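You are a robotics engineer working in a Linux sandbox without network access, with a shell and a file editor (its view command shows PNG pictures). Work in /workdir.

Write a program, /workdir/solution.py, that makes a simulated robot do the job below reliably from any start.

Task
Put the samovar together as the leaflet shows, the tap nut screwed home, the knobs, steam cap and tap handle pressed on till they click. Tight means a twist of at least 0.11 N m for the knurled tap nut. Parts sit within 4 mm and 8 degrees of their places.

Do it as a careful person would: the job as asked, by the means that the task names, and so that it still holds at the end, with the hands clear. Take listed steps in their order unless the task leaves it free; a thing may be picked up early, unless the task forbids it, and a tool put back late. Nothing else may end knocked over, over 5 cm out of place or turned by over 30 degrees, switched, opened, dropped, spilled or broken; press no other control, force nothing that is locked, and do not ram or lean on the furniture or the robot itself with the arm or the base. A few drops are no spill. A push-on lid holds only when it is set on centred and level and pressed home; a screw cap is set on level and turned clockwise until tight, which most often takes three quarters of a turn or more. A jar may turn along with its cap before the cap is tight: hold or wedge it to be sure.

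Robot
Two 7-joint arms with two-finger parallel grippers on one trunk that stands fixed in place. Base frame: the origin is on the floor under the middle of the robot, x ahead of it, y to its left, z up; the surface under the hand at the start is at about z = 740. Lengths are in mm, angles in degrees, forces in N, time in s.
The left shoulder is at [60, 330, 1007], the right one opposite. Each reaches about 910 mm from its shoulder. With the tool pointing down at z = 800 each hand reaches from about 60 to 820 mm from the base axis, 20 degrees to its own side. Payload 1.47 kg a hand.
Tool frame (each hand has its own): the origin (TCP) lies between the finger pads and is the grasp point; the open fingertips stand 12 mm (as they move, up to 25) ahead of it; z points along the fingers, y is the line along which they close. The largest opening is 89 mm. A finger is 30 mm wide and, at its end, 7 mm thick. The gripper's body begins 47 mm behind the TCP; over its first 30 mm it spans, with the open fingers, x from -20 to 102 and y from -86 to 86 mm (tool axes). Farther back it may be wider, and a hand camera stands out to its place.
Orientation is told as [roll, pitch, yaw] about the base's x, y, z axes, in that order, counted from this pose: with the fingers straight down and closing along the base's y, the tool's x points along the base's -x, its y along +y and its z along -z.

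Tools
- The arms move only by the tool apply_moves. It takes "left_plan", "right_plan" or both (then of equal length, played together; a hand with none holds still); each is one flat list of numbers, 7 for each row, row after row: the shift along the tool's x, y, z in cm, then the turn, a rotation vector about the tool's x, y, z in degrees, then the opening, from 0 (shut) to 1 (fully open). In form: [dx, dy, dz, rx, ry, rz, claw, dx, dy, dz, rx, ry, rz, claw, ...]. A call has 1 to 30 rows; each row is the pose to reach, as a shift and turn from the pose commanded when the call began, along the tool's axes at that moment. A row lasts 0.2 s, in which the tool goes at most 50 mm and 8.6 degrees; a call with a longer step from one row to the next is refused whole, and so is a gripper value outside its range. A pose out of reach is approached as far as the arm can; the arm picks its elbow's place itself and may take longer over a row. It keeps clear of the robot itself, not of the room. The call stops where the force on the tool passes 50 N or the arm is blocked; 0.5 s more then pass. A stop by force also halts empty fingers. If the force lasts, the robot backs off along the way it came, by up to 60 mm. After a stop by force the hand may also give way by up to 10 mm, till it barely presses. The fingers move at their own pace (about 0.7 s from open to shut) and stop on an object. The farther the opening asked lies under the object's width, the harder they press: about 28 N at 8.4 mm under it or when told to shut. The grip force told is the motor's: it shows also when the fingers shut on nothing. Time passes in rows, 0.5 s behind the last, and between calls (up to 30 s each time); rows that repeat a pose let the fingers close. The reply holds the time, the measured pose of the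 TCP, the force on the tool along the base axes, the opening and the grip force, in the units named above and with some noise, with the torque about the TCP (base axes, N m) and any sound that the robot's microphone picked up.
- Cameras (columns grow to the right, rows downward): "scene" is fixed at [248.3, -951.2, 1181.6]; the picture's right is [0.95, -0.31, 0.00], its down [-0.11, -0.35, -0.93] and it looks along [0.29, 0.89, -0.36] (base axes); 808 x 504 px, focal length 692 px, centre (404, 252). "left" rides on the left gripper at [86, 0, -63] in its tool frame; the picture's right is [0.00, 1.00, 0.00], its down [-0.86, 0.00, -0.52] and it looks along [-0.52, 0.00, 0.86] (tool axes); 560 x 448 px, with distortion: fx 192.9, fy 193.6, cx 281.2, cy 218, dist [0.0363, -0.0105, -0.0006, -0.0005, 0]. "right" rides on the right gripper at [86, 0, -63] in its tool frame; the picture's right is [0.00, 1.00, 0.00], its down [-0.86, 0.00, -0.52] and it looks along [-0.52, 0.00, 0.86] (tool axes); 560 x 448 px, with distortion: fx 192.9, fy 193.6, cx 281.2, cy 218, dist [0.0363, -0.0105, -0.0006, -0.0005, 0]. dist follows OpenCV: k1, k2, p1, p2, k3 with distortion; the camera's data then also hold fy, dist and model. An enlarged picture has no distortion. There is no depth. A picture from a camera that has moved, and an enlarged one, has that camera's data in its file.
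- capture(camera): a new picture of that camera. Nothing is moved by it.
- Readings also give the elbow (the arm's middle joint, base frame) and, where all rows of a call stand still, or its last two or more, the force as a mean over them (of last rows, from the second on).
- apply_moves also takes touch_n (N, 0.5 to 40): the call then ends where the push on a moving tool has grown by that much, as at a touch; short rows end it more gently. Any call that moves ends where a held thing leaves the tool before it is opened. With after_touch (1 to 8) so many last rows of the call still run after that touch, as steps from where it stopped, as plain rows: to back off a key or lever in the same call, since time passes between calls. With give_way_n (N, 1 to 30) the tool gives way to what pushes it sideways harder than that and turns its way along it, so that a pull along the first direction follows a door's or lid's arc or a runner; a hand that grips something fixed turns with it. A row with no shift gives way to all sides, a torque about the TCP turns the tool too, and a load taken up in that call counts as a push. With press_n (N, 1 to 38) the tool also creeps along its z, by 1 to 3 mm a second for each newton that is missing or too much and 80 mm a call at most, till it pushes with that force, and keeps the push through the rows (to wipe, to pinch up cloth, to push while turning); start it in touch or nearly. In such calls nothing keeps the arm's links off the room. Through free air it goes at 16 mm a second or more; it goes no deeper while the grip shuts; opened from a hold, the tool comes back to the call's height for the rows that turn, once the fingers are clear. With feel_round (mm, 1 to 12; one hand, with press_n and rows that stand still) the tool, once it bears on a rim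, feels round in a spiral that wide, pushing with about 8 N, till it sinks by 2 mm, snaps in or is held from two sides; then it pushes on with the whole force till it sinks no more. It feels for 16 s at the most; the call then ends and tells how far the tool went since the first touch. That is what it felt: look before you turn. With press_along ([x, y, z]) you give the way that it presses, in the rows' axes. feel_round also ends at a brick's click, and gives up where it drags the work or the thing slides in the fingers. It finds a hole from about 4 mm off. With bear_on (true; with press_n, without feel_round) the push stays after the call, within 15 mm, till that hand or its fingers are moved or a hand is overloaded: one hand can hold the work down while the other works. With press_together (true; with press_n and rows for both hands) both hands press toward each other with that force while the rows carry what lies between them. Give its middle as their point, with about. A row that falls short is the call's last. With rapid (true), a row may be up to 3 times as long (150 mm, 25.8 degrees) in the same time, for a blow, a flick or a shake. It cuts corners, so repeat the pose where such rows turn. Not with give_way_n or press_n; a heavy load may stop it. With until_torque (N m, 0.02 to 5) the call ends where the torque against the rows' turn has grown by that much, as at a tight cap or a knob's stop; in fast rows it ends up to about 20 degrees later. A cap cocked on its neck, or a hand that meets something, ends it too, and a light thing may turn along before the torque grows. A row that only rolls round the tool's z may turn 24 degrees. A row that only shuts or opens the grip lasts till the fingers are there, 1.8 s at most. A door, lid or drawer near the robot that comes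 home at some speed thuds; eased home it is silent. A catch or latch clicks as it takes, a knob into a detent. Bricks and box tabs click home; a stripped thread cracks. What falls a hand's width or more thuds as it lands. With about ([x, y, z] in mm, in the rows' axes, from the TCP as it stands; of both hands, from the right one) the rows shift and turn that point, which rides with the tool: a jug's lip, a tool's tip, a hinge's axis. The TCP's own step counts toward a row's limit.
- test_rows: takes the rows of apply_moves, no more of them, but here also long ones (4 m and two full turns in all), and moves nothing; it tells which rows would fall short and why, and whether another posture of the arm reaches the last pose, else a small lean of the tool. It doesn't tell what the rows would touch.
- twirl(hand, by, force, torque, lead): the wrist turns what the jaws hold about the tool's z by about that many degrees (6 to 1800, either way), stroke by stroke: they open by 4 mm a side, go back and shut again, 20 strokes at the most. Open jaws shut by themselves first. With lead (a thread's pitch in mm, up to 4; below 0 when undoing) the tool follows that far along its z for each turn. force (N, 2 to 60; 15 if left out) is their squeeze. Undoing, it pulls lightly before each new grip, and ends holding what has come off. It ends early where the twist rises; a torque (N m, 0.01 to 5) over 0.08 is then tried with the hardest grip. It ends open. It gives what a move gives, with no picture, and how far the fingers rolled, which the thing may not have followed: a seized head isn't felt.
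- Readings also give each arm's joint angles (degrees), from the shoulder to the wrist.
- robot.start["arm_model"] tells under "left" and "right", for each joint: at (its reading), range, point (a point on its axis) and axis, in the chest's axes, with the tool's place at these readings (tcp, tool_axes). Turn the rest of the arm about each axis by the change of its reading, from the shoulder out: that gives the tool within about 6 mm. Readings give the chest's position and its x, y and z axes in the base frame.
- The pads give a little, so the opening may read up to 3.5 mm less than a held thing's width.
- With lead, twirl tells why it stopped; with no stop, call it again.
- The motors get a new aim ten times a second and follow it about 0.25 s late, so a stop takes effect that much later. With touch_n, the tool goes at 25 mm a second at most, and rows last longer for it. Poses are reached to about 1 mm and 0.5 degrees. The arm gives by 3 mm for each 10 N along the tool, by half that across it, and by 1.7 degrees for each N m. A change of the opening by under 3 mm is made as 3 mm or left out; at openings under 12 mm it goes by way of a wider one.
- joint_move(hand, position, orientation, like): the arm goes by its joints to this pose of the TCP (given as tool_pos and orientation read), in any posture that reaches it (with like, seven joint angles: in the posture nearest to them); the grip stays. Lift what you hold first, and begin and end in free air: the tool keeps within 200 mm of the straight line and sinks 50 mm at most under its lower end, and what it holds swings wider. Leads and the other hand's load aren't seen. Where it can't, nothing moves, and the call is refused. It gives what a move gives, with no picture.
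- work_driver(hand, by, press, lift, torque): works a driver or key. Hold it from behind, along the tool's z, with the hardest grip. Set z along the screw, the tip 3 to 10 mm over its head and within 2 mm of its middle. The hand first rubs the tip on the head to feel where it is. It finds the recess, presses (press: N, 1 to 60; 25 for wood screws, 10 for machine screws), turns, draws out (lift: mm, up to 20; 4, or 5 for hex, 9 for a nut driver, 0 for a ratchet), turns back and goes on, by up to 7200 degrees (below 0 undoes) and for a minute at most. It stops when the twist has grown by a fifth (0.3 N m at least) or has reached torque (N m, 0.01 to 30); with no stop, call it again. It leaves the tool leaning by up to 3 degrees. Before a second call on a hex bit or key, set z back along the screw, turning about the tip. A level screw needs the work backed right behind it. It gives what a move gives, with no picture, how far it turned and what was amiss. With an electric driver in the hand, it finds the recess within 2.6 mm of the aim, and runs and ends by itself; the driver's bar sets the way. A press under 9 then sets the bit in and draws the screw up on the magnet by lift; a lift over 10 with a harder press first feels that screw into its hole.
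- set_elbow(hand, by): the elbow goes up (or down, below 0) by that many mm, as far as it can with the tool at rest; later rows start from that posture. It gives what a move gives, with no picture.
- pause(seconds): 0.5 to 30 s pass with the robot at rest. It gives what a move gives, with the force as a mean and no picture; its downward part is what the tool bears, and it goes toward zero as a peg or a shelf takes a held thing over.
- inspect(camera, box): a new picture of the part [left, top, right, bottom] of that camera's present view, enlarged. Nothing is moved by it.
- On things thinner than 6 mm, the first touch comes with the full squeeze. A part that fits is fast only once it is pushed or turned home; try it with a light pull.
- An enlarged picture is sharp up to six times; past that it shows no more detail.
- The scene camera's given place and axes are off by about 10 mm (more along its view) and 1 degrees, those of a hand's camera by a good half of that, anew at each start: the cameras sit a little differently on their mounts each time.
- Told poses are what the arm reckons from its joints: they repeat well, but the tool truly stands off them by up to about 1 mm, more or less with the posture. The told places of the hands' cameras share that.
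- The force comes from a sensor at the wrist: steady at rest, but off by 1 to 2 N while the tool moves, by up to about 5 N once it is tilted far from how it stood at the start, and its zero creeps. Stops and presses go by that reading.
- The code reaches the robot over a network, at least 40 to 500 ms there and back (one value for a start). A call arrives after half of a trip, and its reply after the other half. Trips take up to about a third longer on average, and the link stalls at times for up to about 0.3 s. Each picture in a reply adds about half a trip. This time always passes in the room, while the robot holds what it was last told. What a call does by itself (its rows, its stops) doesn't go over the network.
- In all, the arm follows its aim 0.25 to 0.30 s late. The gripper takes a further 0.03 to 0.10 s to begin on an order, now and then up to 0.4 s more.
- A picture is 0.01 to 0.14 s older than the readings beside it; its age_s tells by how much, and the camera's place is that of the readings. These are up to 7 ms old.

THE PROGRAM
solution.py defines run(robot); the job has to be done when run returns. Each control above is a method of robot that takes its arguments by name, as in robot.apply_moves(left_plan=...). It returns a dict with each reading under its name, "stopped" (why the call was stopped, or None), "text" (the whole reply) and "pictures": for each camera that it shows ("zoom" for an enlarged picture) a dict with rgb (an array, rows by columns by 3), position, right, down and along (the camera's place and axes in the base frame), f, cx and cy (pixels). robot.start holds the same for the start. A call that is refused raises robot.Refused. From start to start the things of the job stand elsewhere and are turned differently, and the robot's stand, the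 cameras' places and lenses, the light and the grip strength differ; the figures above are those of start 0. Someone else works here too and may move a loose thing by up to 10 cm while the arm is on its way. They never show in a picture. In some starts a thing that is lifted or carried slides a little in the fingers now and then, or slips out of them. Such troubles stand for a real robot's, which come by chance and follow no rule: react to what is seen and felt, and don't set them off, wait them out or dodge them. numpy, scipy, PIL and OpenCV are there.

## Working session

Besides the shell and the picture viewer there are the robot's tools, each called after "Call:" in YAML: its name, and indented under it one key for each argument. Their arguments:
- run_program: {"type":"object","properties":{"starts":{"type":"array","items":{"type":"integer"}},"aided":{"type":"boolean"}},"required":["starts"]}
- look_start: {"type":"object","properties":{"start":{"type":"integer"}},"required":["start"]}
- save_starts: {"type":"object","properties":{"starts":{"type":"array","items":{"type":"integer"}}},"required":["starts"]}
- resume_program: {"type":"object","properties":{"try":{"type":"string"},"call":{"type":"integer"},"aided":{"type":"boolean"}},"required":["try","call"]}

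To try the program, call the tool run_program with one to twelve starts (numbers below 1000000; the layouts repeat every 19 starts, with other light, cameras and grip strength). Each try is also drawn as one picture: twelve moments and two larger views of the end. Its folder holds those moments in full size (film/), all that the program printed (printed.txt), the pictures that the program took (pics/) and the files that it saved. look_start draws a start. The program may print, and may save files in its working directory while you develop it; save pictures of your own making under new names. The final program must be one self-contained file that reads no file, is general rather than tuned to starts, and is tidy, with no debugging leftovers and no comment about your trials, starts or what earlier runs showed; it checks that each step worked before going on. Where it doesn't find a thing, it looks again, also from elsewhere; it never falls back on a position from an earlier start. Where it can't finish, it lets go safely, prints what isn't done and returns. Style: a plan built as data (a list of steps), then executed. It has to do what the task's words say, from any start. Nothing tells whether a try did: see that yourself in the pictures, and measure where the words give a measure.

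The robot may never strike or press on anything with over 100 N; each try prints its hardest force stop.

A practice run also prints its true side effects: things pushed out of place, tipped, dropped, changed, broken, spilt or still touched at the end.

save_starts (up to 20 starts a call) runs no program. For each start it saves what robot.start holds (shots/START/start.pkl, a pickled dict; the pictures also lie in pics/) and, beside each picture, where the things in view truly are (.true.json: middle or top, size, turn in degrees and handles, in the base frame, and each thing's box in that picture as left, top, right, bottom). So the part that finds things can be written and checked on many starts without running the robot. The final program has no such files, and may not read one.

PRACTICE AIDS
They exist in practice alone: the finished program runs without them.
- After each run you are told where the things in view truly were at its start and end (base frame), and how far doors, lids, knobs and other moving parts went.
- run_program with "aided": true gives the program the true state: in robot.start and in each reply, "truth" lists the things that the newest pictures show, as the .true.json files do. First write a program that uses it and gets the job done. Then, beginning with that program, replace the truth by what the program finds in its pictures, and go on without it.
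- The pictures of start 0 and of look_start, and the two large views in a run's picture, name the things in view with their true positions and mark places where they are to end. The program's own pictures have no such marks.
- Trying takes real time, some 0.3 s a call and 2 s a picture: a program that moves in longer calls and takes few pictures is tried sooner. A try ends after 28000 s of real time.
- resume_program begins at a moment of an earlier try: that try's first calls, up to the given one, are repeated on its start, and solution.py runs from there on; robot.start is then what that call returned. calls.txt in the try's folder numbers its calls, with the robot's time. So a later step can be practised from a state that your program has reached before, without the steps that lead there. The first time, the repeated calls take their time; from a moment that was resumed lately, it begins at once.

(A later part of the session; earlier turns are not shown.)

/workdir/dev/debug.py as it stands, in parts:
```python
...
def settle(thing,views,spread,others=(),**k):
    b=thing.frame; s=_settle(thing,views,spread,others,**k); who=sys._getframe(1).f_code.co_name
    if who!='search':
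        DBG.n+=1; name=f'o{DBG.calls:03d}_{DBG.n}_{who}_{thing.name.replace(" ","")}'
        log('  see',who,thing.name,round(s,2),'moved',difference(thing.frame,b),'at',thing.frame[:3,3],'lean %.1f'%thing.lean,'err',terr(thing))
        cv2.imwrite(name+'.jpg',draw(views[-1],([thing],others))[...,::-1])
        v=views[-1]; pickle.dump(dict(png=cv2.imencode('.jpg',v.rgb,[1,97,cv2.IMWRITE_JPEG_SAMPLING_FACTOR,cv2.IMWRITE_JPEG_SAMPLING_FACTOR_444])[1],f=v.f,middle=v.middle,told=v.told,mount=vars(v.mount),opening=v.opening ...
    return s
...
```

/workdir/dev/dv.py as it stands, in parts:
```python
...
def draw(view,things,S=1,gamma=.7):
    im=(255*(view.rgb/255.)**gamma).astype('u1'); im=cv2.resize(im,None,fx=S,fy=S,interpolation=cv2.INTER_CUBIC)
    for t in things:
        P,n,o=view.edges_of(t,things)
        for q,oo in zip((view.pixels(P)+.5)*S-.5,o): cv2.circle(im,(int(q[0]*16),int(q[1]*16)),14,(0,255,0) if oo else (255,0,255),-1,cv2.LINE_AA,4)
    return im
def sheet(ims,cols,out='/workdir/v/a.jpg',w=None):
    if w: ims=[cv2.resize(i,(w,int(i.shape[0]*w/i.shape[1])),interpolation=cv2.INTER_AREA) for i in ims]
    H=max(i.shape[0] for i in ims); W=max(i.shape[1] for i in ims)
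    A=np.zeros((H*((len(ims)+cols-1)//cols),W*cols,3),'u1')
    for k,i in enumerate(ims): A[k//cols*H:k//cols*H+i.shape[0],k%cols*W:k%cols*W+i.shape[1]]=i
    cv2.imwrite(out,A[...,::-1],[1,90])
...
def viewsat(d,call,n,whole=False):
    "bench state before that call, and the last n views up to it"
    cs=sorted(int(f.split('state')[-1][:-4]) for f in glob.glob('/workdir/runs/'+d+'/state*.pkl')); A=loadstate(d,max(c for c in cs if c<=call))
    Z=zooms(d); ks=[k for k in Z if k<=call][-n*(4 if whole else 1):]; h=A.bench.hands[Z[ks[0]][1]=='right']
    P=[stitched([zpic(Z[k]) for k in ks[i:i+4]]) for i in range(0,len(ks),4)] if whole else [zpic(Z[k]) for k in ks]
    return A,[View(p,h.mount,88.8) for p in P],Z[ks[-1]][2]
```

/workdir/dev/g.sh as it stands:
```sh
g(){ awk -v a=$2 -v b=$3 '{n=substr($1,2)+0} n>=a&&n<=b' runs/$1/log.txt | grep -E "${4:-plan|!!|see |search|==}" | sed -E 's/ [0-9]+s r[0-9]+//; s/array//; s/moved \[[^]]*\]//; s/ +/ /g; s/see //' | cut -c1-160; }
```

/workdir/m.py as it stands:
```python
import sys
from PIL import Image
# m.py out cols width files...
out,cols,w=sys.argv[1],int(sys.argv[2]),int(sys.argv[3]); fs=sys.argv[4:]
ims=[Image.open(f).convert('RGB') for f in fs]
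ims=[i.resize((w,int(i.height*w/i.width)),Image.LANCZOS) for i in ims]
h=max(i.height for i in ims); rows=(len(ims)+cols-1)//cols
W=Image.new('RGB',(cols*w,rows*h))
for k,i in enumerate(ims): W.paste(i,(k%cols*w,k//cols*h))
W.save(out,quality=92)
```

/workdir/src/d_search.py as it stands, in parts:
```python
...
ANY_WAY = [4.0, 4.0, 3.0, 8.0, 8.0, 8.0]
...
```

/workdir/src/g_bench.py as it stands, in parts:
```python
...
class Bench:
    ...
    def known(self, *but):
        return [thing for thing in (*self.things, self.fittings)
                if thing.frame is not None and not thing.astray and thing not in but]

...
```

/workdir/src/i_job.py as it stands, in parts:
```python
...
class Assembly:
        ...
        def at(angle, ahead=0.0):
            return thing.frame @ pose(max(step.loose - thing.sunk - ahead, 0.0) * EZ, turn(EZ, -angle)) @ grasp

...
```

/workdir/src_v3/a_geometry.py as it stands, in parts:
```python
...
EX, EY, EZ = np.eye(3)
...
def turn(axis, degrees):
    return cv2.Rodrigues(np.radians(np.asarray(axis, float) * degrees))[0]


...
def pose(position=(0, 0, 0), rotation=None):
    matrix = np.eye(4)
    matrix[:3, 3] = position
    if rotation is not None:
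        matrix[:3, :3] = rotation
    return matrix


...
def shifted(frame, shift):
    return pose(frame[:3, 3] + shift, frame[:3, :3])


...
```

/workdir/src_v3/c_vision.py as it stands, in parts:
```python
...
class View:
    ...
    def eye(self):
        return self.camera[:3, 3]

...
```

```bash
cd /workdir
cat src/c_vision.py src/d_search.py
```

```text
# ---------------------------------------------------------------- seeing

BINS = 8


@dataclass(eq=False)
class Thing:
    name: str
    shape: Shape
    frame: np.ndarray = None
    seated: bool = False
    astray: bool = False
    sunk: float = 0.0

    @property
    def centre(self):
        return carry(self.frame, self.shape.centre)

    @property
    def lean(self):
        return angle_between(self.frame[:3, 2], EZ)

    @property
    def cloud(self):
        return carry(self.frame, self.shape.cloud)

    def at(self, frame):
        return Thing(self.name, self.shape, frame)


def told_camera(picture):
    u, _, v = np.linalg.svd(np.transpose([picture["right"], picture["down"], picture["along"]]))
    return pose(picture["position"], u @ v)


@dataclass(eq=False)
class Mount:
    """A hand camera's told place on the tool, its colour balance, and its true place relative to the told one."""
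    told: np.ndarray
    balance: np.ndarray
    error: np.ndarray = field(default_factory=pose)


def stitched(pictures):
    """One picture out of several enlarged ones that were taken from the same place."""
    f = float(np.mean([picture["f"] for picture in pictures]))
    spans = np.array([(np.array([(0, 0), p["rgb"].shape[1::-1]]) - [p["cx"], p["cy"]]) * f / p["f"]
                      for p in pictures])
    low = spans[:, 0].min(0) + 8
    size = tuple((spans[:, 1].max(0) - 8 - low).astype(int))
    total = weight = 1e-9
    for picture, span in zip(pictures, spans):
        scale = f / picture["f"]
        warp = np.c_[np.eye(2) * scale, span[0] - low + (scale - 1) / 2]
        share = np.outer(*[np.bartlett(n) + 1e-3 for n in picture["rgb"].shape[:2]]).astype(np.float32)
        rgb, share = (cv2.warpAffine(image, warp, size, flags=cv2.INTER_CUBIC, borderMode=cv2.BORDER_REPLICATE)
                      for image in (np.ascontiguousarray(picture["rgb"]), share))
        total, weight = total + rgb * share[..., None] ** 2, weight + share[..., None] ** 2
    return {**pictures[-1], "rgb": np.rint(total / weight), "f": f, "cx": -low[0], "cy": -low[1]}


class View:
    """An enlarged picture of a hand camera."""

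    def __init__(self, picture, mount, opening):
        self.rgb = np.ascontiguousarray(picture["rgb"], np.uint8)
        self.size = np.array(self.rgb.shape[1::-1])
        self.f = float(picture["f"])
        self.middle = np.array([picture["cx"], picture["cy"]]) - 0.5
        self.told, self.mount, self.opening = told_camera(picture), mount, opening
        self.wobble = np.zeros(6)
        self.tones = cv2.GaussianBlur(5 * (self.rgb + np.float32(10)) ** 0.7, (0, 0), 0.9)
        self._edge_distances = self._colours = None

    @property
    def tool(self):
        return self.told @ inverse(self.mount.told)

    @property
    def camera(self):
        return nudged(self.told @ self.mount.error, self.wobble)

    @property
    def eye(self):
        return self.camera[:3, 3]

    def pixels(self, points):
        seen = local(self.camera, points)
        return self.middle + self.f * seen[..., :2] / np.maximum(seen[..., 2:], 1e-3)

    def rays(self, pixels):
        flat = (np.asarray(pixels, float) - self.middle) / self.f
        return np.concatenate([flat, np.ones_like(flat[..., :1])], -1) @ self.camera[:3, :3].T

    def on_level(self, pixels, height):
        rays, eye = self.rays(pixels), self.eye
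        return eye + rays * (height - eye[2]) / np.minimum(rays[..., 2:], -1e-3)

    def holds(self, pixels, border=3):
        return ((pixels >= border) & (pixels < self.size - 1 - border)).all(-1)

    def scale(self, point):
        """Pixels to the mm at that point."""
        return self.f / max(local(self.camera, point)[2], 20.0)

    def behind_hand(self, points):
        eye = local(self.tool, self.eye)
        rays = (local(self.tool, points) - eye)[:, None, None] + 1e-9
        crossings = (hand_boxes(self.opening)[:12] + [[-1.5], [1.5]] - eye) / rays
        enter, leave = crossings.min(2).max(2), crossings.max(2).min(2)
        return ((enter < leave) & (enter < 1) & (leave > 0)).any(1)

    def sees(self, points, things):
        """Whether each point is in the picture, hidden neither by the hand nor by the things."""
        clear, eye = self.holds(self.pixels(points)), self.eye
        clear[clear] = ~self.behind_hand(points[clear])
        rays = unit(points - eye)
        for thing in things:
            near = clear & (np.linalg.norm(np.cross(thing.centre - eye, rays), axis=1) < thing.shape.radius)
            if near.any():
                clear[near] = ~thing.shape.hides(local(thing.frame, eye), local(thing.frame, points[near]))
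        return clear

    def edges_of(self, thing, others=(), spacing=6.0):
        """The thing's visible edge points, and the edges' normals in the picture."""
        spacing = np.clip(spacing / self.scale(thing.centre), thing.shape.radius / 60, thing.shape.radius / 6)
        points, tangents, outline = thing.shape.edges(local(thing.frame, self.eye), spacing)
        points, tangents = carry(thing.frame, points), tangents @ thing.frame[:3, :3].T
        clear = self.sees(points, [thing] + [other for other in others if other is not thing])
        along = unit(self.pixels(points[clear] + 0.1 * tangents[clear]) - self.pixels(points[clear]))
        return points[clear], along[:, ::-1] * [1, -1], outline[clear]

    def sample(self, image, pixels):
        return cv2.remap(image, pixels.astype(np.float32), None, cv2.INTER_LINEAR,
                         borderMode=cv2.BORDER_REPLICATE)

    def colours(self, points):
        """The colours of those points that are in view."""
        return self.sample(self.rgb, self.pixels(points)[None])[0][self.sees(points, ())] + 0.5

    def steps_across(self, pixels, normals, reach):
        """The three strongest steps in tone along each normal: their offsets and their weights."""
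        offsets = np.arange(-reach - 2, reach + 3)
        line = pixels[:, None] + offsets[:, None] * normals[:, None]
        aside = (normals[:, ::-1] * [1, -1])[:, None]
        tones = sum(self.sample(self.tones, line + k * aside) for k in (-1.5, 0, 1.5)) / 3
        slope = np.linalg.norm(tones[:, 2:] - tones[:, :-2], axis=2) / 2
        before, here, after = slope[:, :-2], slope[:, 1:-1], slope[:, 2:]
        peaks = np.where((here >= before) & (here > after) & (here > 1.2), here, 0)
        fine = offsets[2:-2] + 0.5 * (after - before) / np.maximum(2 * here - before - after, 1e-6)
        best = np.argsort(-peaks, axis=1)[:, :3]
        strength = np.take_along_axis(peaks, best, 1)
        return (np.where(strength > 0, np.take_along_axis(fine, best, 1), 1e4),
                strength ** 2 / (strength ** 2 + 4.0 ** 2))

    @property
    def edge_distances(self):
        """For each direction, the distance to the nearest edge that runs so, in quarter pixels."""
        if self._edge_distances is None:
            tones = cv2.GaussianBlur(self.tones, (0, 0), 0.7)
            dx, dy = (cv2.Sobel(tones, cv2.CV_32F, k, 1 - k) for k in (1, 0))
            channel = np.argmax(dx * dx + dy * dy, axis=2)[..., None]
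            dx, dy = (np.take_along_axis(d, channel, 2)[..., 0] for d in (dx, dy))
            low = max(9.0, 2.0 * np.percentile(np.hypot(dx, dy), 40))
            edges = cv2.Canny((4 * dx).astype(np.int16), (4 * dy).astype(np.int16),
                              4 * low, 8 * low, L2gradient=True) > 0
            direction = np.arctan2(dy, dx) / np.pi * BINS
            maps = []
            for k in range(BINS):
                alike = edges & (np.abs((direction - k + BINS / 2) % BINS - BINS / 2) < 1.0)
                distance = cv2.distanceTransform((~alike).astype(np.uint8), cv2.DIST_L2, 3)
                maps.append(np.minimum(distance, 63).astype(np.float32) * 4)
            self._edge_distances = np.array(maps).astype(np.uint8)
        return self._edge_distances

    def colour_distance(self, points, colour):
        """How many pixels each point lies from a patch of that colour."""
        if self._colours is None:
            smooth = cv2.GaussianBlur(self.rgb.astype(np.float32), (0, 0), 1.0) * self.mount.balance
            hue, saturation, value = cv2.split(cv2.cvtColor(smooth.astype(np.float32), cv2.COLOR_RGB2HSV))
            hue, chroma = wrapped(hue), saturation * value
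            glare = (value > 0.9 * np.percentile(value, 99.9)) & (saturation < 0.25)
            masks = {BRASS: glare | (hue < 85) & (chroma > 12) & (((hue > 36) & (saturation > 0.25))
                                                                  | ((hue > 12) & (saturation > 0.68))),
                     COPPER: (hue > -25) & (chroma > 10) & (((hue < 21) & (saturation > 0.2))
                                                            | ((hue < 30) & (saturation > 0.55))),
                     BLACK: (value < 120) & (chroma < 14 + 0.15 * value),
                     PALE: (value > 50) & (saturation < 0.25)}
            self._colours = np.array([
                np.minimum(cv2.distanceTransform(1 - cv2.medianBlur(masks[k].astype(np.uint8), 3),
                                                 cv2.DIST_L2, 3), 255) for k in sorted(masks)], np.uint8)
        pixels = np.rint(np.clip(self.pixels(points), 0, self.size - 1)).astype(int)
        return self._colours[colour, pixels[:, 1], pixels[:, 0]]

    def edge_support(self, points, normals, slack):
        """How well each edge point lies on an edge of the picture, from 0 to 1."""
        pixels = np.rint(np.clip(self.pixels(points), 0, self.size - 1)).astype(int)
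        direction = np.rint(np.arctan2(normals[:, 1], normals[:, 0]) / np.pi * BINS).astype(int) % BINS
        falloff = np.exp(-0.5 * (np.arange(256, dtype=np.float32) / 4 / slack) ** 2)
        return falloff[self.edge_distances[direction, pixels[..., 1], pixels[..., 0]]]


def edge_rows(view, points, normals, pivot):
    """How far the edge points move across their edges, in pixels, per mm and degree of the thing."""
    camera = view.camera
    seen = local(camera, points)
    pull = np.c_[normals, -(normals * seen[:, :2]).sum(1) / seen[:, 2]] * view.f / seen[:, 2:]
    pull = pull @ camera[:3, :3].T
    return np.c_[pull, np.radians(np.cross(points - pivot, pull))]


def fit(things, views, spread, others=(), reaches=(2.0, 1.2, 0.7, 0.4), mount=None, pivot=None):
    """Move the things until their edges lie on those in the views.

    spread tells how far they may be from where they are now, along and about the pivot's axes.
    With a mount, that camera's true place is fitted along with them.
    """
    pivots = [pose(thing.centre) if pivot is None else pivot for thing in things]
    expected = [inverse(about) @ thing.frame for about, thing in zip(pivots, things)]
    moves = np.zeros((len(things), 6))
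    slack = np.concatenate([*[spread] * len(things), *[[0.3] * 3 + [0.04] * 3 if mount else [1e-3] * 6] * len(views),
                            [8.0] * 3 + [0.8] * 3 if mount else [1e-3] * 6])
    for reach in reaches:
        matches = []
        for (i, thing), (j, view) in product(enumerate(things), enumerate(views)):
            points, normals, _ = view.edges_of(thing, others)
            if len(points) > 8:
                scale, pixels = view.scale(thing.centre), view.pixels(points)
                span = int(np.clip(reach * scale, 2, 40))
                offsets, weights = view.steps_across(pixels, normals, span)
                worth = min(1.0, 40 / len(points)) / (0.2 + (0.2 * scale) ** 2 + (span / 8) ** 2)
                matches.append((i, j, local(thing.frame, points), normals, span,
                                (pixels * normals).sum(1)[:, None] + offsets, worth * weights))
        for _ in range(5):
            normal = np.diag(slack ** -2.0)
            drift = np.concatenate([*moves, *[view.wobble * bool(mount) for view in views],
                                    difference(mount.error, pose()) if mount else np.zeros(6)])
            push = -drift / slack ** 2
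            for i, j, own, normals, span, found, weights in matches:
                view, points = views[j], carry(things[i].frame, own)
                misses = found - (view.pixels(points) * normals).sum(1)[:, None]
                trust = weights / (1 + (misses / (0.5 + span / 3)) ** 2) ** 2
                miss = np.take_along_axis(misses, trust.argmax(1)[:, None], 1)[:, 0]
                by_thing = edge_rows(view, points, normals, carry(pivots[i], moves[i, :3]))
                by_camera = -edge_rows(view, points, normals, view.eye)
                rows = np.c_[by_thing @ np.kron(np.eye(2), pivots[i][:3, :3]), by_camera,
                             by_camera @ np.kron(np.eye(2), view.told[:3, :3])]
                where = (6 * np.array([[i], [len(things) + j], [len(things) + len(views)]]) + range(6)).ravel()
                weighted = rows.T * trust.max(1)
                normal[np.ix_(where, where)] += weighted @ rows
                push[where] += weighted @ miss
            steps = np.linalg.solve(normal, push).reshape(-1, 6)
            moves += steps[:len(things)]
            for thing, about, move, frame in zip(things, pivots, moves, expected):
                thing.frame = about @ nudged(pose(), move) @ frame
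            if mount:
                for view, step in zip(views, steps[len(things):]):
                    view.wobble = view.wobble + step
                mount.error = nudged(mount.error, steps[-1])


# ---------------------------------------------------------------- finding things

TRAY_SIZE, TRAY_CORNER, TRAY_EDGE_Z, TRAY_RIM_Z = np.array([300.8, 280.8]), 14.0, 3.0, 8.0
ON_A_LEVEL = [4.0, 4.0, 0.7, 0.3, 0.3, 8.0]
LYING = [4.0, 4.0, 0.4, 1.0, 1.0, 8.0]
ANY_WAY = [4.0, 4.0, 3.0, 8.0, 8.0, 8.0]


def blueness(view):
    """About 0.2 for the trays' blue, 0 for the pale floor and -0.2 for the table's wood."""
    red, _, blue = cv2.split(cv2.GaussianBlur(view.rgb * view.mount.balance, (0, 0), 1.2))
    return (blue - red) / (blue + red + 20) + np.interp(red, (0, 50, 150, 220), (0, 0.09, 0.09, 0.03))


def tray_region(view, near):
    """The middle of the tray-sized blue patch near a point, and its outline in pixels."""
    mask = cv2.morphologyEx((blueness(view) > 0.08).astype(np.uint8), cv2.MORPH_OPEN, np.ones((5, 5)))
    patches = []
    for outline in cv2.findContours(mask, cv2.RETR_EXTERNAL, cv2.CHAIN_APPROX_SIMPLE)[0]:
        ground = view.on_level(outline[:, 0], TABLE_Z + TRAY_FLOOR)[:, :2].astype(np.float32)
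        middle, sides, _ = cv2.minAreaRect(ground)
        distance = np.linalg.norm(np.subtract(middle, near[:2]))
        if cv2.contourArea(ground) > 0.2 * TRAY_SIZE.prod() and max(sides) < 1.5 * TRAY_SIZE[0] and distance < 320:
            patches.append((distance + 2 * np.abs(sides - TRAY_SIZE).sum(), np.array(middle), outline))
    return min(patches, key=lambda patch: patch[0], default=(np.inf, None, None))[1:]


def tray_border(view, near):
    """Pixels where the tray's blue meets the table's wood."""
    _, outline = tray_region(view, near)
    if outline is None:
        return np.zeros((0, 2))
    blue = blueness(view)
    band = cv2.polylines(np.zeros(blue.shape, np.uint8), [cv2.convexHull(outline)], True, 1, 21)
    wood = np.percentile(blue[band > 0], 20)
    cool = (blue > 0.4 * wood).astype(np.uint8)
    border = cool - cv2.erode(cool, cv2.getStructuringElement(cv2.MORPH_CROSS, (3, 3)))
    for beside, size in ((blue > 0.08, 13), (blue < 0.65 * wood, 9)):
        border &= cv2.dilate(beside.astype(np.uint8), np.ones((size, size)))
    return np.argwhere(border & band)[::5, ::-1]


def beyond_tray(tray, points):
    """How far the points lie outside the tray's outline; negative inside."""
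    out = np.abs(local(tray, points)[..., :2]) - TRAY_SIZE / 2 + TRAY_CORNER
    return np.linalg.norm(np.maximum(out, 0), axis=-1) + np.minimum(out.max(-1), 0) - TRAY_CORNER


def fit_tray(views, middle):
    """Fit the tray's place and, with it, how the camera of these views sits on its mount."""
    mount, borders = views[0].mount, [tray_border(view, middle) for view in views]

    def misses(x):
        mount.error = nudged(pose(), x[:6])
        ground = np.vstack([view.on_level(b, TABLE_Z + TRAY_EDGE_Z) for view, b in zip(views, borders)])
        return np.r_[beyond_tray(pose([*x[6:8], TABLE_Z], turn(EZ, x[8])), ground), x[:3] / 8, x[3:6]]

    fits = []
    for yaw in (0, 30, 60, 90, 120, 150):
        fits.append(least_squares(misses, np.r_[np.zeros(6), middle, yaw], loss="cauchy", f_scale=6, max_nfev=25))
    best = min(fits, key=lambda result: result.cost)
    for scale in (2.0, 0.7):
        best = least_squares(misses, best.x, loss="cauchy", f_scale=scale)
    on_outline = np.abs(misses(best.x)) < 2.0
    yaw = (best.x[8] + 90) % 180 - 90
    return pose([*best.x[6:8], TABLE_Z], turn(EZ, yaw)) if on_outline.sum() > 200 else None


def likeness(thing, views, others=()):
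    """How well the views bear out the thing in its place, from 0 to 1; None if they don't show it."""
    edges, weights, colours = [], [], []
    for view in views:
        points, normals, outline = view.edges_of(thing, others)
        if len(points) > 12:
            edges.append(view.edge_support(points, normals, max(1.1, 0.35 * view.scale(thing.centre))))
            weights.append(np.where(outline, 1.0, 0.4))
            every = slice(None, None, 1 + len(thing.shape.skin) // 300)
            skin = carry(thing.frame, thing.shape.skin[every])
            seen = view.sees(skin, [thing, *others])
            colours.append(view.colour_distance(skin[seen], thing.shape.colours[every][seen]) < 1.5)
    if not edges:
        return None
    colours = np.concatenate(colours)
    tint = min(1.0, 0.6 + colours.sum() / max(len(colours), 1))
    return tint * float(np.average(np.concatenate(edges), weights=np.concatenate(weights)))


def shift_scores(thing, views, shifts, step, others=()):
    """The summed support of the thing's edges for each shift of it, and the most that it could be."""
    total, count = np.zeros(len(shifts)), 8.0
    for view in views:
        points, normals, outline = view.edges_of(thing, others, spacing=7.0)
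        every = slice(None, None, 1 + len(points) // 150)
        weights = np.where(outline[every], 1.0, 0.4)
        slack = max(1.2, 0.6 * step * view.scale(thing.centre))
        total += view.edge_support(points[every] + shifts[:, None], normals[every], slack) @ weights
        count += weights.sum()
    return total, count


def grid(half, step, axes=(EX, EY)):
    line = step * np.arange(-round(half / step), round(half / step) + 1)
    return np.array(list(product(line, repeat=len(axes)))) @ np.array(axes)


def yaws(half, step):
    return [turn(EZ, angle) for angle in grid(half, step, [1.0])]


def settle(thing, views, spread, others=(), half=4.0, axes=(EX, EY), turns=(np.eye(3),), pivot=None):
    """Search round the thing's supposed pose, fit it there and tell its likeness."""
    step = max(0.7, half / 10)
    shifts, tried = grid(half, step, axes), []
    for rotation in turns:
        frame = turned(thing.frame, thing.centre if pivot is None else pivot[:3, 3], rotation)
        support, most = shift_scores(thing.at(frame), views, shifts, step, others)
        far = np.linalg.norm(shifts, axis=1) / half + min(1.0, np.linalg.norm(rotvec(rotation)) / 4)
        evidence = support - (0.25 + 0.01 * far) * most
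        tried.append((evidence.max(), shifted(frame, shifts[evidence.argmax()])))
    thing.frame = max(tried, key=lambda item: item[0])[1]
    fit([thing], views, spread, others, pivot=pivot)
    return likeness(thing, views, others) or 0.0


def resting_ways(shape):
    """The rotations in which a shape can rest on a level, upright first."""
    side = np.c_[shape.cloud[:, 1], shape.cloud[:, 2]]
    hull = cv2.approxPolyDP(cv2.convexHull(side.astype(np.float32)), 0.3, True)[:, 0].astype(float)
    weight = shape.skin.mean(0)[1:]
    ways = []
    for a, b in zip(hull, np.roll(hull, -1, axis=0)):
        length, along = np.linalg.norm(b - a), (weight - a) @ unit(b - a)
        down = unit(a + along * unit(b - a) - weight)
        if -1.5 < along < length + 1.5 and down[0] < 0.02 and length > 6:
            ways.append(np.degrees(np.arctan2(abs(down[0]), -down[1])))
    return [turn(EX, tilt) for tilt in sorted(set(np.round(ways)))]


def search(thing, views, tilts, middle, half, floor, others):
    """Where round a point the views show this kind of thing best: (likeness, frame), best first."""
    shape, step, cell = thing.shape, np.clip(thing.shape.radius / 8, 2.0, 5.0), 80.0
    round_shape = Shape(shape.lathes[0])
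    guesses = []
    for tilt, corner in product(tilts, grid(half, cell) + [*middle[:2], 0]):
        standing = abs(tilt[2, 2]) > 0.99
        centres = corner + grid(cell / 2, step)
        centres[:, 2] = floor(centres) - ((shape.cloud - shape.centre) @ tilt[2]).min()
        votes, shown = np.zeros((2, len(centres)))
        for view in views:
            if view.sees(centres[len(centres) // 2][None], ())[0]:
                held = view.holds(view.pixels(centres))
                shown += held
                votes += held & (view.colour_distance(centres, shape.colours[0])
                                 < min(0.7 * shape.radius, 25 if standing else 8) * view.scale(centres[0]))
        centres = centres[(votes > 0.6 * shown) & (shown >= min(2, len(views)))]
        for other in others:
            centres = centres[~inside(other, centres)]
        for yaw in (0,) if standing else range(0, 360, 15):
            if len(centres):
                frame = pose(centres.mean(0), turn(EZ, yaw) @ tilt) @ pose(-shape.centre)
                shifts = centres - centres.mean(0)
                support, most = shift_scores(Thing("", round_shape if standing else shape, frame), views, shifts, step)
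                guesses.append((support.max() / most, thing.at(shifted(frame, shifts[support.argmax()]))))
    found, visited = [], []
    for _, guess in sorted(guesses, key=lambda item: -item[0]):
        if len(visited) < 6 and sum(np.linalg.norm(guess.centre - seen) < 15 for seen in visited) < 2:
            visited.append(guess.centre)
            if abs(guess.frame[2, 2]) < 0.99:
                score = settle(guess, views, LYING, others, half=step * 0.7, turns=yaws(8, 4))
            else:
                guess.shape = round_shape
                score = settle(guess, views, ON_A_LEVEL, others, half=step * 0.7)
                if len(shape.lathes) > 1:
                    guess.shape = shape
                    score = settle(guess, views, ON_A_LEVEL, others, half=1.4,
                                   turns=yaws(180 * (len(visited) < 3), 200 / shape.radius))
            found.append((score, guess.frame))
    return sorted(found, key=lambda item: -item[0])


def inside(thing, points):
    """Whether the points lie in the cylinder round the thing's main lathe."""
    own, profile = local(thing.frame, points), thing.shape.lathes[0].start
    return ((np.hypot(own[:, 0], own[:, 1]) < profile[:, 0].max() + 2)
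            & (own[:, 2] > -3) & (own[:, 2] < thing.shape.height + 5) & (thing.name != "body"))
```

```bash
cd /workdir && source dev/g.sh; cat runs/019_start85/printed.txt | head -30 | cut -c1-150; g 019_start85 0 330 | sed -n 15,70p
```

```text
test drops: ['basket', 'crown', 'fire tube', 'teapot lid']
Trouble: the left hand was stopped in row 15 (left hand): the held thing left the tool; the commanded pose is now the measured one
Trouble: the drip bowl slipped out of the fingers
Trouble: the drip bowl is no longer where it was
Trouble: the drip bowl is no longer where it was
Trouble: the drip bowl is no longer where it was
Trouble: the drip bowl is no longer where it was
Trouble: the drip bowl is no longer where it was
Trouble: the drip bowl is no longer where it was
Trouble: the drip bowl is no longer where it was
Trouble: the drip bowl is no longer where it was
Trouble: the drip bowl is no longer where it was
Trouble: the drip bowl is no longer where it was
Given up: the drip bowl is no longer where it was.  Not done: drip bowl, tap cone, tap nut, tap handle, grip, grip, fire tube, basket, lid, steam cap,
[46] search grip [0.71 0.71 0.33 0.33] [ 472.13 -354.36 752.7 ] lean 90 (([ 0.92, -0.3 , -0.4 ]), 0, 160.0)
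[46] search tap handle [0.71 0.71 0.32 0.3 ] [ 388.7 -351.26 754.69] lean 103 (([ 1.91, 0.49, -0.96]), 99, -94.0)
[57] search body [0.72 0.33 0.15 0.12] [457.46 25.81 739.67] lean 0 (([-0.94, -0.13, -0.53]), 0, -168.0)
[57] == state drip bowl
[57] plan drip bowl left cost 2.4 tilt 0>0 open 78 to [427.19 165.85 745.8 ]
[60] pick drip bowl 0.9 at [ 491.19 -180.3 744.01] lean 0.0 err (([-0.81, -0.29, 0.51]), 0, -90.0)
[63] pick drip bowl 0.95 at [ 490.41 -179.81 744.02] lean 0.1 err (([-0.58, -0.79, -0.48]), 0, -90.0)
[66] !! trouble in place the left hand was stopped in row 15 (left hand): the held thing left the tool; the commanded pose is now the measured one
[78] search body [0.71 0.12 0.08 0.07] [457.94 26.28 739.49] lean 0 (([-0.43, 0.03, -0.48]), 0, -168.0)
[88] study drip bowl 0.16 at [431.52 165.18 746.56] lean 15.3 err (([ 9.75, -25.27, -2.41]), 13, -8.0)
[88] search drip bowl [0.5] [422. 197.24 740.35] lean 0 (([ 0. , 3.24, -8.15]), 13, -8.0)
[88] search drip bowl [0.3 0.28 0.22 0.2 ] [416.81 210.74 759.38] lean 65 (([-1.32, 5.16, 3.14]), 13, -8.0)
[88] search drip bowl [0.22] [426.12 198.47 766.92] lean 180 (([ 4.12, 4.47, -8.58]), 13, -8.0)
[103] search drip bowl [0.6 0.36 0.14 0.13] [421.42 196.01 741.11] lean 0 (([-0.58, 1.98, -7.39]), 13, -8.0)
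[112] study drip bowl 0.57 at [421.01 193.58 742.5 ] lean 7.2 err (([-0.88, 1.28, -6.11]), 13, -8.0)
[112] search drip bowl [0.52] [421.34 196.62 740.47] lean 0 (([-0.66, 2.62, -8.03]), 13, -8.0)
[112] search drip bowl [0.3 0.29 0.19] [406.22 188.66 759.38] lean 65 (([-4.44, -0.83, 3.16]), 13, -8.0)
[112] search drip bowl [0.31] [417.69 196.01 767.16] lean 180 (([-4.3 , 2. , -8.34]), 13, -8.0)
[112] plan drip bowl right cost 3.3 tilt -7>-0 open 78 to [427.96 166.06 745.8 ]
[118] pick drip bowl 0.35 at [420.94 190.02 742.71] lean 7.3 err (([-0.94, -2.28, -5.9 ]), 13, -8.0)
[118] !! trouble in place the drip bowl is no longer where it was
[130] search body [0.66 0.12 0.09 0.08] [458.64 26.62 739.36] lean 0 (([ 0.39, 0.44, -0.64]), 0, -168.0)
[140] study drip bowl 0.17 at [431.58 166.05 745.77] lean 14.5 err (([ 9.48, -24.58, -3.16]), 13, -8.0)
[140] search drip bowl [0.49] [421.88 196.15 739.94] lean 0 (([-0.13, 2.15, -8.56]), 13, -8.0)
[140] search drip bowl [0.3 0.29 0.18] [417.56 211.24 759.31] lean 65 (([-1.26, 5.41, 2.98]), 13, -8.0)
[140] search drip bowl [0.21] [425.93 198.64 766.95] lean 180 (([ 3.92, 4.65, -8.55]), 13, -8.0)
[156] search drip bowl [0.6 0.34 0.21 0.16] [421.36 196.21 740.35] lean 0 (([-0.64, 2.18, -8.15]), 13, -8.0)
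[165] study drip bowl 0.51 at [420.77 202.55 739.49] lean 13.0 err (([-0.9 , 5.55, -9.35]), 13, -8.0)
[165] search drip bowl [0.48] [421.14 196.91 740.11] lean 0 (([-0.86, 2.91, -8.39]), 13, -8.0)
[165] search drip bowl [0.31 0.3 ] [407.21 186.43 759.45] lean 65 (([-4.25, -1.38, 3.18]), 13, -8.0)
[165] search drip bowl [0.32] [417.3 196.22 766.87] lean 180 (([-4.69, 2.21, -8.63]), 13, -8.0)
[165] plan drip bowl right cost 4.6 tilt 3>-10 open 78 to [428.76 166.47 745.8 ]
[170] pick drip bowl 0.36 at [423.28 200.28 739.48] lean 13.0 err (([ 1.59, 3.27, -9.37]), 13, -8.0)
[170] !! trouble in place the drip bowl is no longer where it was
[182] search body [0.67 0.1 0.09 0.08] [458.68 26.65 739.22] lean 0 (([ 0.46, 0.44, -0.76]), 0, -168.0)
[193] study drip bowl 0.17 at [431.38 166.4 746.93] lean 15.0 err (([ 9.63, -24.11, -2.03]), 13, -8.0)
[193] search drip bowl [0.49] [421.64 195.71 739.92] lean 0 (([-0.37, 1.71, -8.58]), 13, -8.0)
[193] search drip bowl [0.29 0.28 0.18] [417.48 211. 759.28] lean 65 (([-1.29, 5.23, 3.05]), 13, -8.0)
[193] search drip bowl [0.21] [419.11 196.03 767.34] lean 180 (([-2.89, 2.03, -8.16]), 13, -8.0)
[208] search drip bowl [0.61 0.3 0.2 0.15] [421.44 196.05 740.83] lean 0 (([-0.55, 2.01, -7.67]), 13, -8.0)
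[217] study drip bowl 0.52 at [421.25 199.17 740.9 ] lean 6.2 err (([-0.61, 3.73, -7.68]), 13, -8.0)
[217] search drip bowl [0.51] [421.28 196.86 740.03] lean 0 (([-0.72, 2.86, -8.47]), 13, -8.0)
[217] search drip bowl [0.31 0.29 0.19] [407.79 185.59 759.51] lean 65 (([-4.04, -1.56, 3.16]), 13, -8.0)
[217] search drip bowl [0.32] [424.77 193.92 766.99] lean 180 (([ 2.75, -0.08, -8.51]), 13, -8.0)
[217] plan drip bowl right cost 3.7 tilt 6>-0 open 78 to [428.91 166.49 745.8 ]
[222] pick drip bowl 0.34 at [421.43 199.29 742.33] lean 6.2 err (([-0.42, 3.85, -6.25]), 13, -8.0)
[222] !! trouble in place the drip bowl is no longer where it was
[234] search body [0.66 0.13 0.08 0.08] [458.76 26.58 739.51] lean 0 (([ 0.6 , 0.38, -0.47]), 0, -168.0)
[245] study drip bowl 0.16 at [431.46 165.76 746.08] lean 14.9 err (([ 9.47, -24.76, -2.88]), 13, -8.0)
[245] search drip bowl [0.49] [421.67 195.83 739.91] lean 0 (([-0.33, 1.82, -8.59]), 13, -8.0)
[245] search drip bowl [0.29 0.28] [417.3 210.81 759.38] lean 65 (([-1.3 , 5.07, 3.12]), 13, -8.0)
[245] search drip bowl [0.23] [418.82 196.03 767.17] lean 180 (([-3.18, 2.03, -8.33]), 13, -8.0)
[261] search drip bowl [0.6 0.34 0.21 0.15] [421.32 196.22 740.23] lean 0 (([-0.68, 2.2 , -8.27]), 13, -8.0)
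[270] study drip bowl 0.56 at [421.37 193.68 742.59] lean 7.0 err (([-0.77, 1.33, -6.02]), 13, -8.0)
[270] search drip bowl [0.52] [421.18 196.72 740.01] lean 0 (([-0.82, 2.72, -8.49]), 13, -8.0)
[270] search drip bowl [0.3 0.26] [407.18 186.39 759.5 ] lean 65 (([-4.23, -1.45, 3.18]), 13, -8.0)
```

```bash
cd /workdir && cat dev/dv.py | head -70; cat dev/ed.py
```

```text
import pickle,glob,sys,time,json
for _f in sorted(glob.glob('/workdir/src/*.py')): exec(compile(open(_f).read(),_f,'exec'))
np.set_printoptions(suppress=True,precision=2,linewidth=200)
_a=np.arctan2(.5171,.8559)
NOM=pose([86.2,0,-63.4],np.array([[0,1,0],[-np.cos(_a),0,-np.sin(_a)],[-np.sin(_a),0,np.cos(_a)]]).T)
def draw(view,things,S=1,gamma=.7):
    im=(255*(view.rgb/255.)**gamma).astype('u1'); im=cv2.resize(im,None,fx=S,fy=S,interpolation=cv2.INTER_CUBIC)
    for t in things:
        P,n,o=view.edges_of(t,things)
        for q,oo in zip((view.pixels(P)+.5)*S-.5,o): cv2.circle(im,(int(q[0]*16),int(q[1]*16)),14,(0,255,0) if oo else (255,0,255),-1,cv2.LINE_AA,4)
    return im
def sheet(ims,cols,out='/workdir/v/a.jpg',w=None):
    if w: ims=[cv2.resize(i,(w,int(i.shape[0]*w/i.shape[1])),interpolation=cv2.INTER_AREA) for i in ims]
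    H=max(i.shape[0] for i in ims); W=max(i.shape[1] for i in ims)
    A=np.zeros((H*((len(ims)+cols-1)//cols),W*cols,3),'u1')
    for k,i in enumerate(ims): A[k//cols*H:k//cols*H+i.shape[0],k%cols*W:k%cols*W+i.shape[1]]=i
    cv2.imwrite(out,A[...,::-1],[1,90])
NAMES={'copper drip bowl':'bowl','tap cone':'cone','wooden handle grip':'grip','copper fire tube':'tube','charcoal basket':'basket','samovar lid':'lid','samovar crown':'crown','china teapot':'teapot','tea strainer':'strainer','china teapot lid':'potlid','knurled tap nut':'nut','tap handle':'handle','black lid knob':'knob','samovar body':'body'}
TN={'copper drip bowl':'drip bowl','tap cone':'tap cone','wooden handle grip':'grip','copper fire tube':'fire tube','charcoal basket':'basket','samovar lid':'lid','samovar crown':'crown','china teapot':'teapot','tea strainer':'strainer','china teapot lid':'teapot lid','knurled tap nut':'tap nut','tap handle':'tap handle','black lid knob':'knob','samovar body':'body'}
def mkview(d):
    v=View.__new__(View); vars(v).update(d); v.mount=Mount(**{'balance':np.ones(3),**d['mount']})
    if 'png' in d: v.rgb=cv2.imdecode(d['png'],1); v.size=np.array(v.rgb.shape[1::-1]); v.wobble=np.zeros(6)
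    v.tones=cv2.GaussianBlur(5*(v.rgb+np.float32(10))**0.7,(0,0),0.9); v._edge_distances=v._colours=None; return v
def loadsv(s):
    D=pickle.load(open(f'/tmp/sv{s}.pkl','rb')); D['views']=[[mkview(v) for v in vs] for vs in D['views']]
    D['things']=[Thing(n,SHAPES[n],f) for n,f in D['things'] if f is not None]; return D
def loadpk(f):
    d=pickle.load(open(f,'rb')); v=mkview(d); return v,Thing(d['name'],SHAPES[d['name']],d['after']),[Thing(n,SHAPES[n],f) for n,f in d['others']],d
def crop(v,c,half,things=(),W=200):
    S=3; im=draw(v,things,S); p=v.pixels(np.array(c,float))*S; h=half*v.scale(np.array(c,float))*S
    return cv2.warpAffine(im,np.array([[W/2/h,0,W/2-p[0]*W/2/h],[0,W/2/h,W/2-p[1]*W/2/h]]),(W,W))
def loadstate(d,call=None):
    class R: Refused=ValueError
    d='/workdir/runs/'+d; R.start=pickle.load(open(d+'/rec.pkl','rb'))[0]; A=Assembly(R); b=A.bench
    call=call or min(int(f.split('state')[-1][:-4]) for f in glob.glob(d+'/state*.pkl')); S=pickle.load(open(f'{d}/state{call}.pkl','rb'))
    for t,s in zip(b.things+[b.fittings],S['things']): t.frame,t.seated,t.astray=s
    vars(b).update(S['bench']); b.parked={h for h in b.hands if h.side in S['parked']}
    for h,x in zip(b.hands,S['hands']): vars(h.mount).update(x['mount']); h.opening=x['opening']; h.reply=x['reply']
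    return A
def topview(b,x0=150,x1=950,y0=-560,y1=560,S=1):
    im=np.full((int((x1-x0)*S),int((y1-y0)*S),3),255,'u1'); P=b.cloud(); P=P[np.argsort(P[:,2])]
    C=cv2.applyColorMap(np.clip(np.sqrt(np.maximum(P[:,2]-740,0))*16,0,255).astype('u1')[:,None],cv2.COLORMAP_TURBO)[:,0,::-1]
    for p,c in zip(P,C): cv2.circle(im,(int((y1-p[1])*S),int((x1-p[0])*S)),1,c.tolist(),-1)
    return im
def zooms(d):
    "call number -> picture loader"
    d='/workdir/runs/'+d; rec=pickle.load(open(d+'/rec.pkl','rb'))[1]
    fs=sorted(glob.glob(d+'/pics/*_zoom.json'),key=lambda f:int(f.split('/')[-1].split('_')[0])); ins=[r for r in rec if r[1]=='inspect']
    return {r[0]:(f,r[2]['camera'],r[3].get('truth')) for r,f in zip(ins,fs)}
def zpic(z):
    p=json.load(open(z[0])); p['rgb']=cv2.imread(z[0][:-4]+'png')[...,::-1]; return p
def bodyviews(d):
    A=loadstate(d); b=A.bench; Z=zooms(d); c0=min(int(f.split('state')[-1][:-4]) for f in glob.glob('/workdir/runs/'+d+'/state*.pkl'))
    import re
    c=[int(re.match(r'\[(\d+)',l)[1]) for l in open('/workdir/runs/'+d+'/log.txt') if 'search body' in l][0]
    cs=[k for k in Z if k<=c][-8:]; h=b.hands[Z[cs[0]][1]=='right']
    tr=[q for k in cs for q in Z[k][2] or [] if q['name']=='samovar body']
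    return A,[View(stitched([zpic(Z[k]) for k in cs[i:i+4]]),h.mount,88.8) for i in (0,4)],tr[0] if tr else None
def viewsat(d,call,n,whole=False):
    "bench state before that call, and the last n views up to it"
    cs=sorted(int(f.split('state')[-1][:-4]) for f in glob.glob('/workdir/runs/'+d+'/state*.pkl')); A=loadstate(d,max(c for c in cs if c<=call))
    Z=zooms(d); ks=[k for k in Z if k<=call][-n*(4 if whole else 1):]; h=A.bench.hands[Z[ks[0]][1]=='right']
    P=[stitched([zpic(Z[k]) for k in ks[i:i+4]]) for i in range(0,len(ks),4)] if whole else [zpic(Z[k]) for k in ks]
    return A,[View(p,h.mount,88.8) for p in P],Z[ks[-1]][2]
def sub(p,a,b):
    p='/workdir/'+p; s=open(p).read(); assert s.count(a)==1,(p,a,s.count(a)); open(p,'w').write(s.replace(a,b))
def span(p,a,z,b):
    "replace from a up to (not including) z; z=None: to the end"
    p='/workdir/'+p; s=open(p).read(); assert s.count(a)==1,(p,a,s.count(a)); i=s.index(a); j=len(s) if z is None else s.index(z,i+1); open(p,'w').write(s[:i]+b+s[j:])
```

```bash
cd /workdir && export OMP_NUM_THREADS=1 && python3 - <<'E'
exec(open('dev/dv.py').read())
A,V,T=viewsat('019_start85',112,3)
sheet([draw(v,[]) for v in V],3,w=480)
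print([q for q in T if 'bowl' in q['name'] or 'body' in q['name']])
E
source dev/g.sh; g 019_start78 57 190 | grep -v "search body" | head -24
```

```text
[{'name': 'samovar body', 'centre': [447.0, 79.0, 815.0], 'size': [224.0, 257.0, 150.0], 'yaw': -168.0, 'tilt': 0, 'foot_top_z': [740.0, 890.0]}, {'name': 'copper drip bowl', 'centre': [422.0, 194.0, 762.0], 'size': [58.0, 58.0, 27.0], 'yaw': -8.0, 'tilt': 13, 'foot_top_z': [741.0, 784.0]}]
[57] == state drip bowl
[57] plan drip bowl left cost 2.9 tilt 0>0 open 78 to [348.48 108.94 745.8 ]
[60] pick drip bowl 0.9 at [ 491.56 -179.17 744.01] lean 0.0 err (([-0.44, 0.82, 0.51]), 0, -90.0)
[63] pick drip bowl 0.9 at [ 491.49 -178.97 744.02] lean 0.1 err (([-0.5 , 1.01, 0.52]), 0, -90.0)
[68] !! trouble in place the drip bowl slipped (test)
[95] search drip bowl [0.37 0.36 0.33 0.25] [406.27 13.37 740.01] lean 0 (([-3.73, -5.6 , -3.49]), 172, 63.0)
[95] search drip bowl [0.76 0.37 0.36 0.25] [410.13 21.45 768.83] lean 180 (([ 0.12, 2.46, -1.67]), 172, 63.0)
[102] study drip bowl 0.88 at [409.42 18.56 769.19] lean 173.5 err (([-0.31, 1.07, -1.22]), 172, 63.0)
[109] study drip bowl 0.84 at [408.29 18.2 769.86] lean 172.5 err (([-0.88, 0.77, -0.53]), 172, 63.0)
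[109] !! trouble in place no hand can take the drip bowl to its place
[135] search drip bowl [0.37 0.25 0.23 0.22] [409.05 18.58 739.7 ] lean 0 (([-0.94, -0.42, -3.8 ]), 172, 63.0)
[135] search drip bowl [0.73 0.37 0.25 0.23] [409.9 20.64 768.38] lean 180 (([-0.09, 1.74, -2.12]), 172, 63.0)
[142] study drip bowl 0.9 at [409.49 18.63 769.91] lean 173.8 err (([-0.23, 1.07, -0.51]), 172, 63.0)
[149] study drip bowl 0.88 at [409.37 18.45 769.26] lean 173.0 err (([-0.36, 1.06, -1.14]), 172, 63.0)
[149] plan drip bowl left cost 10.7 tilt -37>60 open 67 to [366.33 -9.31 763.77]
[152] pick drip bowl 0.33 at [410.78 20.99 771.16] lean 171.1 err (([-0.98, 0.87, 0.82]), 172, 63.0)
[152] !! trouble in place the drip bowl is no longer where it was
[179] search drip bowl [0.38 0.26 0.23 0.15] [409.05 18.63 739.83] lean 0 (([-0.95, -0.37, -3.67]), 172, 63.0)
[179] search drip bowl [0.73 0.4 0.38 0.26] [409.84 20.43 768.57] lean 179 (([-0.15, 1.56, -1.92]), 172, 63.0)
[187] study drip bowl 0.89 at [409.32 18.6 769.91] lean 173.6 err (([-0.4 , 1.08, -0.51]), 172, 63.0)
```

View /workdir/v/a.jpg

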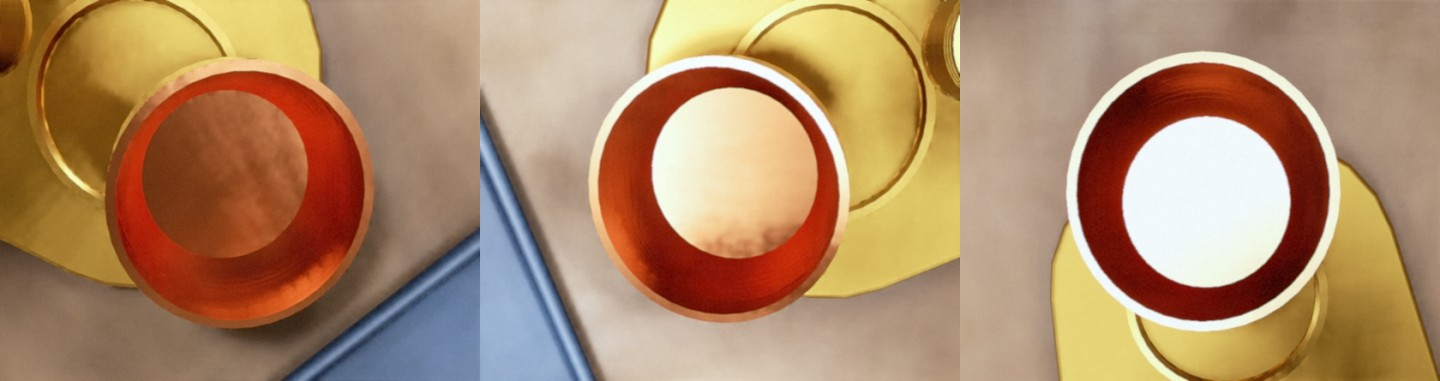

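```bash
cd /workdir && export OMP_NUM_THREADS=1 && python3 - <<'E'
exec(open('dev/dv.py').read())
A,V,T=viewsat('019_start85',112,3); b=A.bench
t=[t for t in b.things if t.name=='drip bowl'][0]; t.frame=pose([421.42,196.01,741.11]); others=b.known(t)
turns=[np.eye(3)]+[turn(axis, angle) for axis in (EX, EY, EZ) for angle in (-14, -7, 7, 14)]
for lift in (0,4,8,12):
    t0=time.time(); s=t.at(shifted(t.frame,lift*EZ))
    for k in range(2):
        sc=settle(s,V,ANY_WAY,others,half=5.0,turns=turns); print(lift,round(sc,2),s.centre,round(s.lean,1),round(time.time()-t0,1))
E
source dev/g.sh; g 019_start78 190 900 | grep -E "plan|pick|!!" | head -24; ls runs/019_start78 | grep -E "^o15[0-9]"
```

```text
0 0.58 [421.12 195.29 755.88] 7.2 0.6
0 0.58 [421.09 195.28 755.92] 7.2 1.1
4 0.53 [424.68 195.44 757.12] 12.2 0.4
4 0.53 [424.69 195.6  756.9 ] 12.1 0.9
8 0.94 [421.94 193.88 762.55] 13.0 0.4
8 0.94 [421.94 193.88 762.56] 13.0 0.9
12 0.49 [423.09 196.43 765.89] 11.1 0.4
12 0.94 [421.94 193.88 762.59] 13.0 0.9
[194] plan drip bowl left cost 11.2 tilt -37>60 open 67 to [366.3 -9.29 763.9 ]
[198] pick drip bowl 0.33 at [409.98 20.57 771.02] lean 171.3 err (([-1.76, 0.52, 0.68]), 172, 63.0)
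[198] !! trouble in place the drip bowl is no longer where it was
[240] plan drip bowl left cost 11.3 tilt -37>60 open 67 to [366.33 -9.13 763.66]
[244] pick drip bowl 0.33 at [410.74 20.73 771.31] lean 170.8 err (([-1.09, 0.57, 0.98]), 172, 63.0)
[244] !! trouble in place the drip bowl is no longer where it was
[286] !! trouble in place no hand can take the drip bowl to its place
[326] plan drip bowl left cost 10.2 tilt 62>-35 open 67 to [376.41 202.9 763.62]
[330] pick drip bowl 0.55 at [412.38 22.61 771.33] lean 170.9 err (([0.65, 2.33, 1. ]), 172, 63.0)
[331] !! trouble in place something is in the fingers' way at the drip bowl
[373] !! trouble in place no hand can take the drip bowl to its place
[414] plan drip bowl left cost 17.6 tilt -35>62 open 62 to [366.21 -7.75 764.11]
[418] pick drip bowl 0.31 at [411.77 21.79 770.72] lean 172.1 err (([0.13, 1.93, 0.35]), 172, 63.0)
[418] !! trouble in place the drip bowl is no longer where it was
[459] plan drip bowl left cost 10.7 tilt -37>60 open 67 to [366.36 -8.95 763.38]
[462] pick drip bowl 0.29 at [410.56 20.51 771.65] lean 170.0 err (([-1.43, 0.26, 1.36]), 172, 63.0)
[462] !! trouble in place the drip bowl is no longer where it was
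[504] plan drip bowl left cost 11.2 tilt -37>60 open 67 to [366.37 -9.28 763.48]
[508] pick drip bowl 0.31 at [410.55 20.55 771.55] lean 170.2 err (([-1.39, 0.33, 1.25]), 172, 63.0)
[508] !! trouble in place the drip bowl is no longer where it was
[550] plan drip bowl left cost 11.3 tilt -37>60 open 67 to [366.36 -8.18 763.2 ]
[554] pick drip bowl 0.27 at [410.66 20.13 771.87] lean 169.5 err (([-1.55, 0.03, 1.6 ]), 172, 63.0)
[554] !! trouble in place the drip bowl is no longer where it was
o152_7_pick_dripbowl.jpg
o152_7_pick_dripbowl.pk
```

```bash
cd /workdir && python3 m.py v/a.jpg 3 450 runs/019_start78/o152_7_pick_dripbowl.jpg $(ls runs/019_start78/o330*jpg) $(ls runs/019_start78/o149*study*jpg | head -1)
```

```text
(no output)
```

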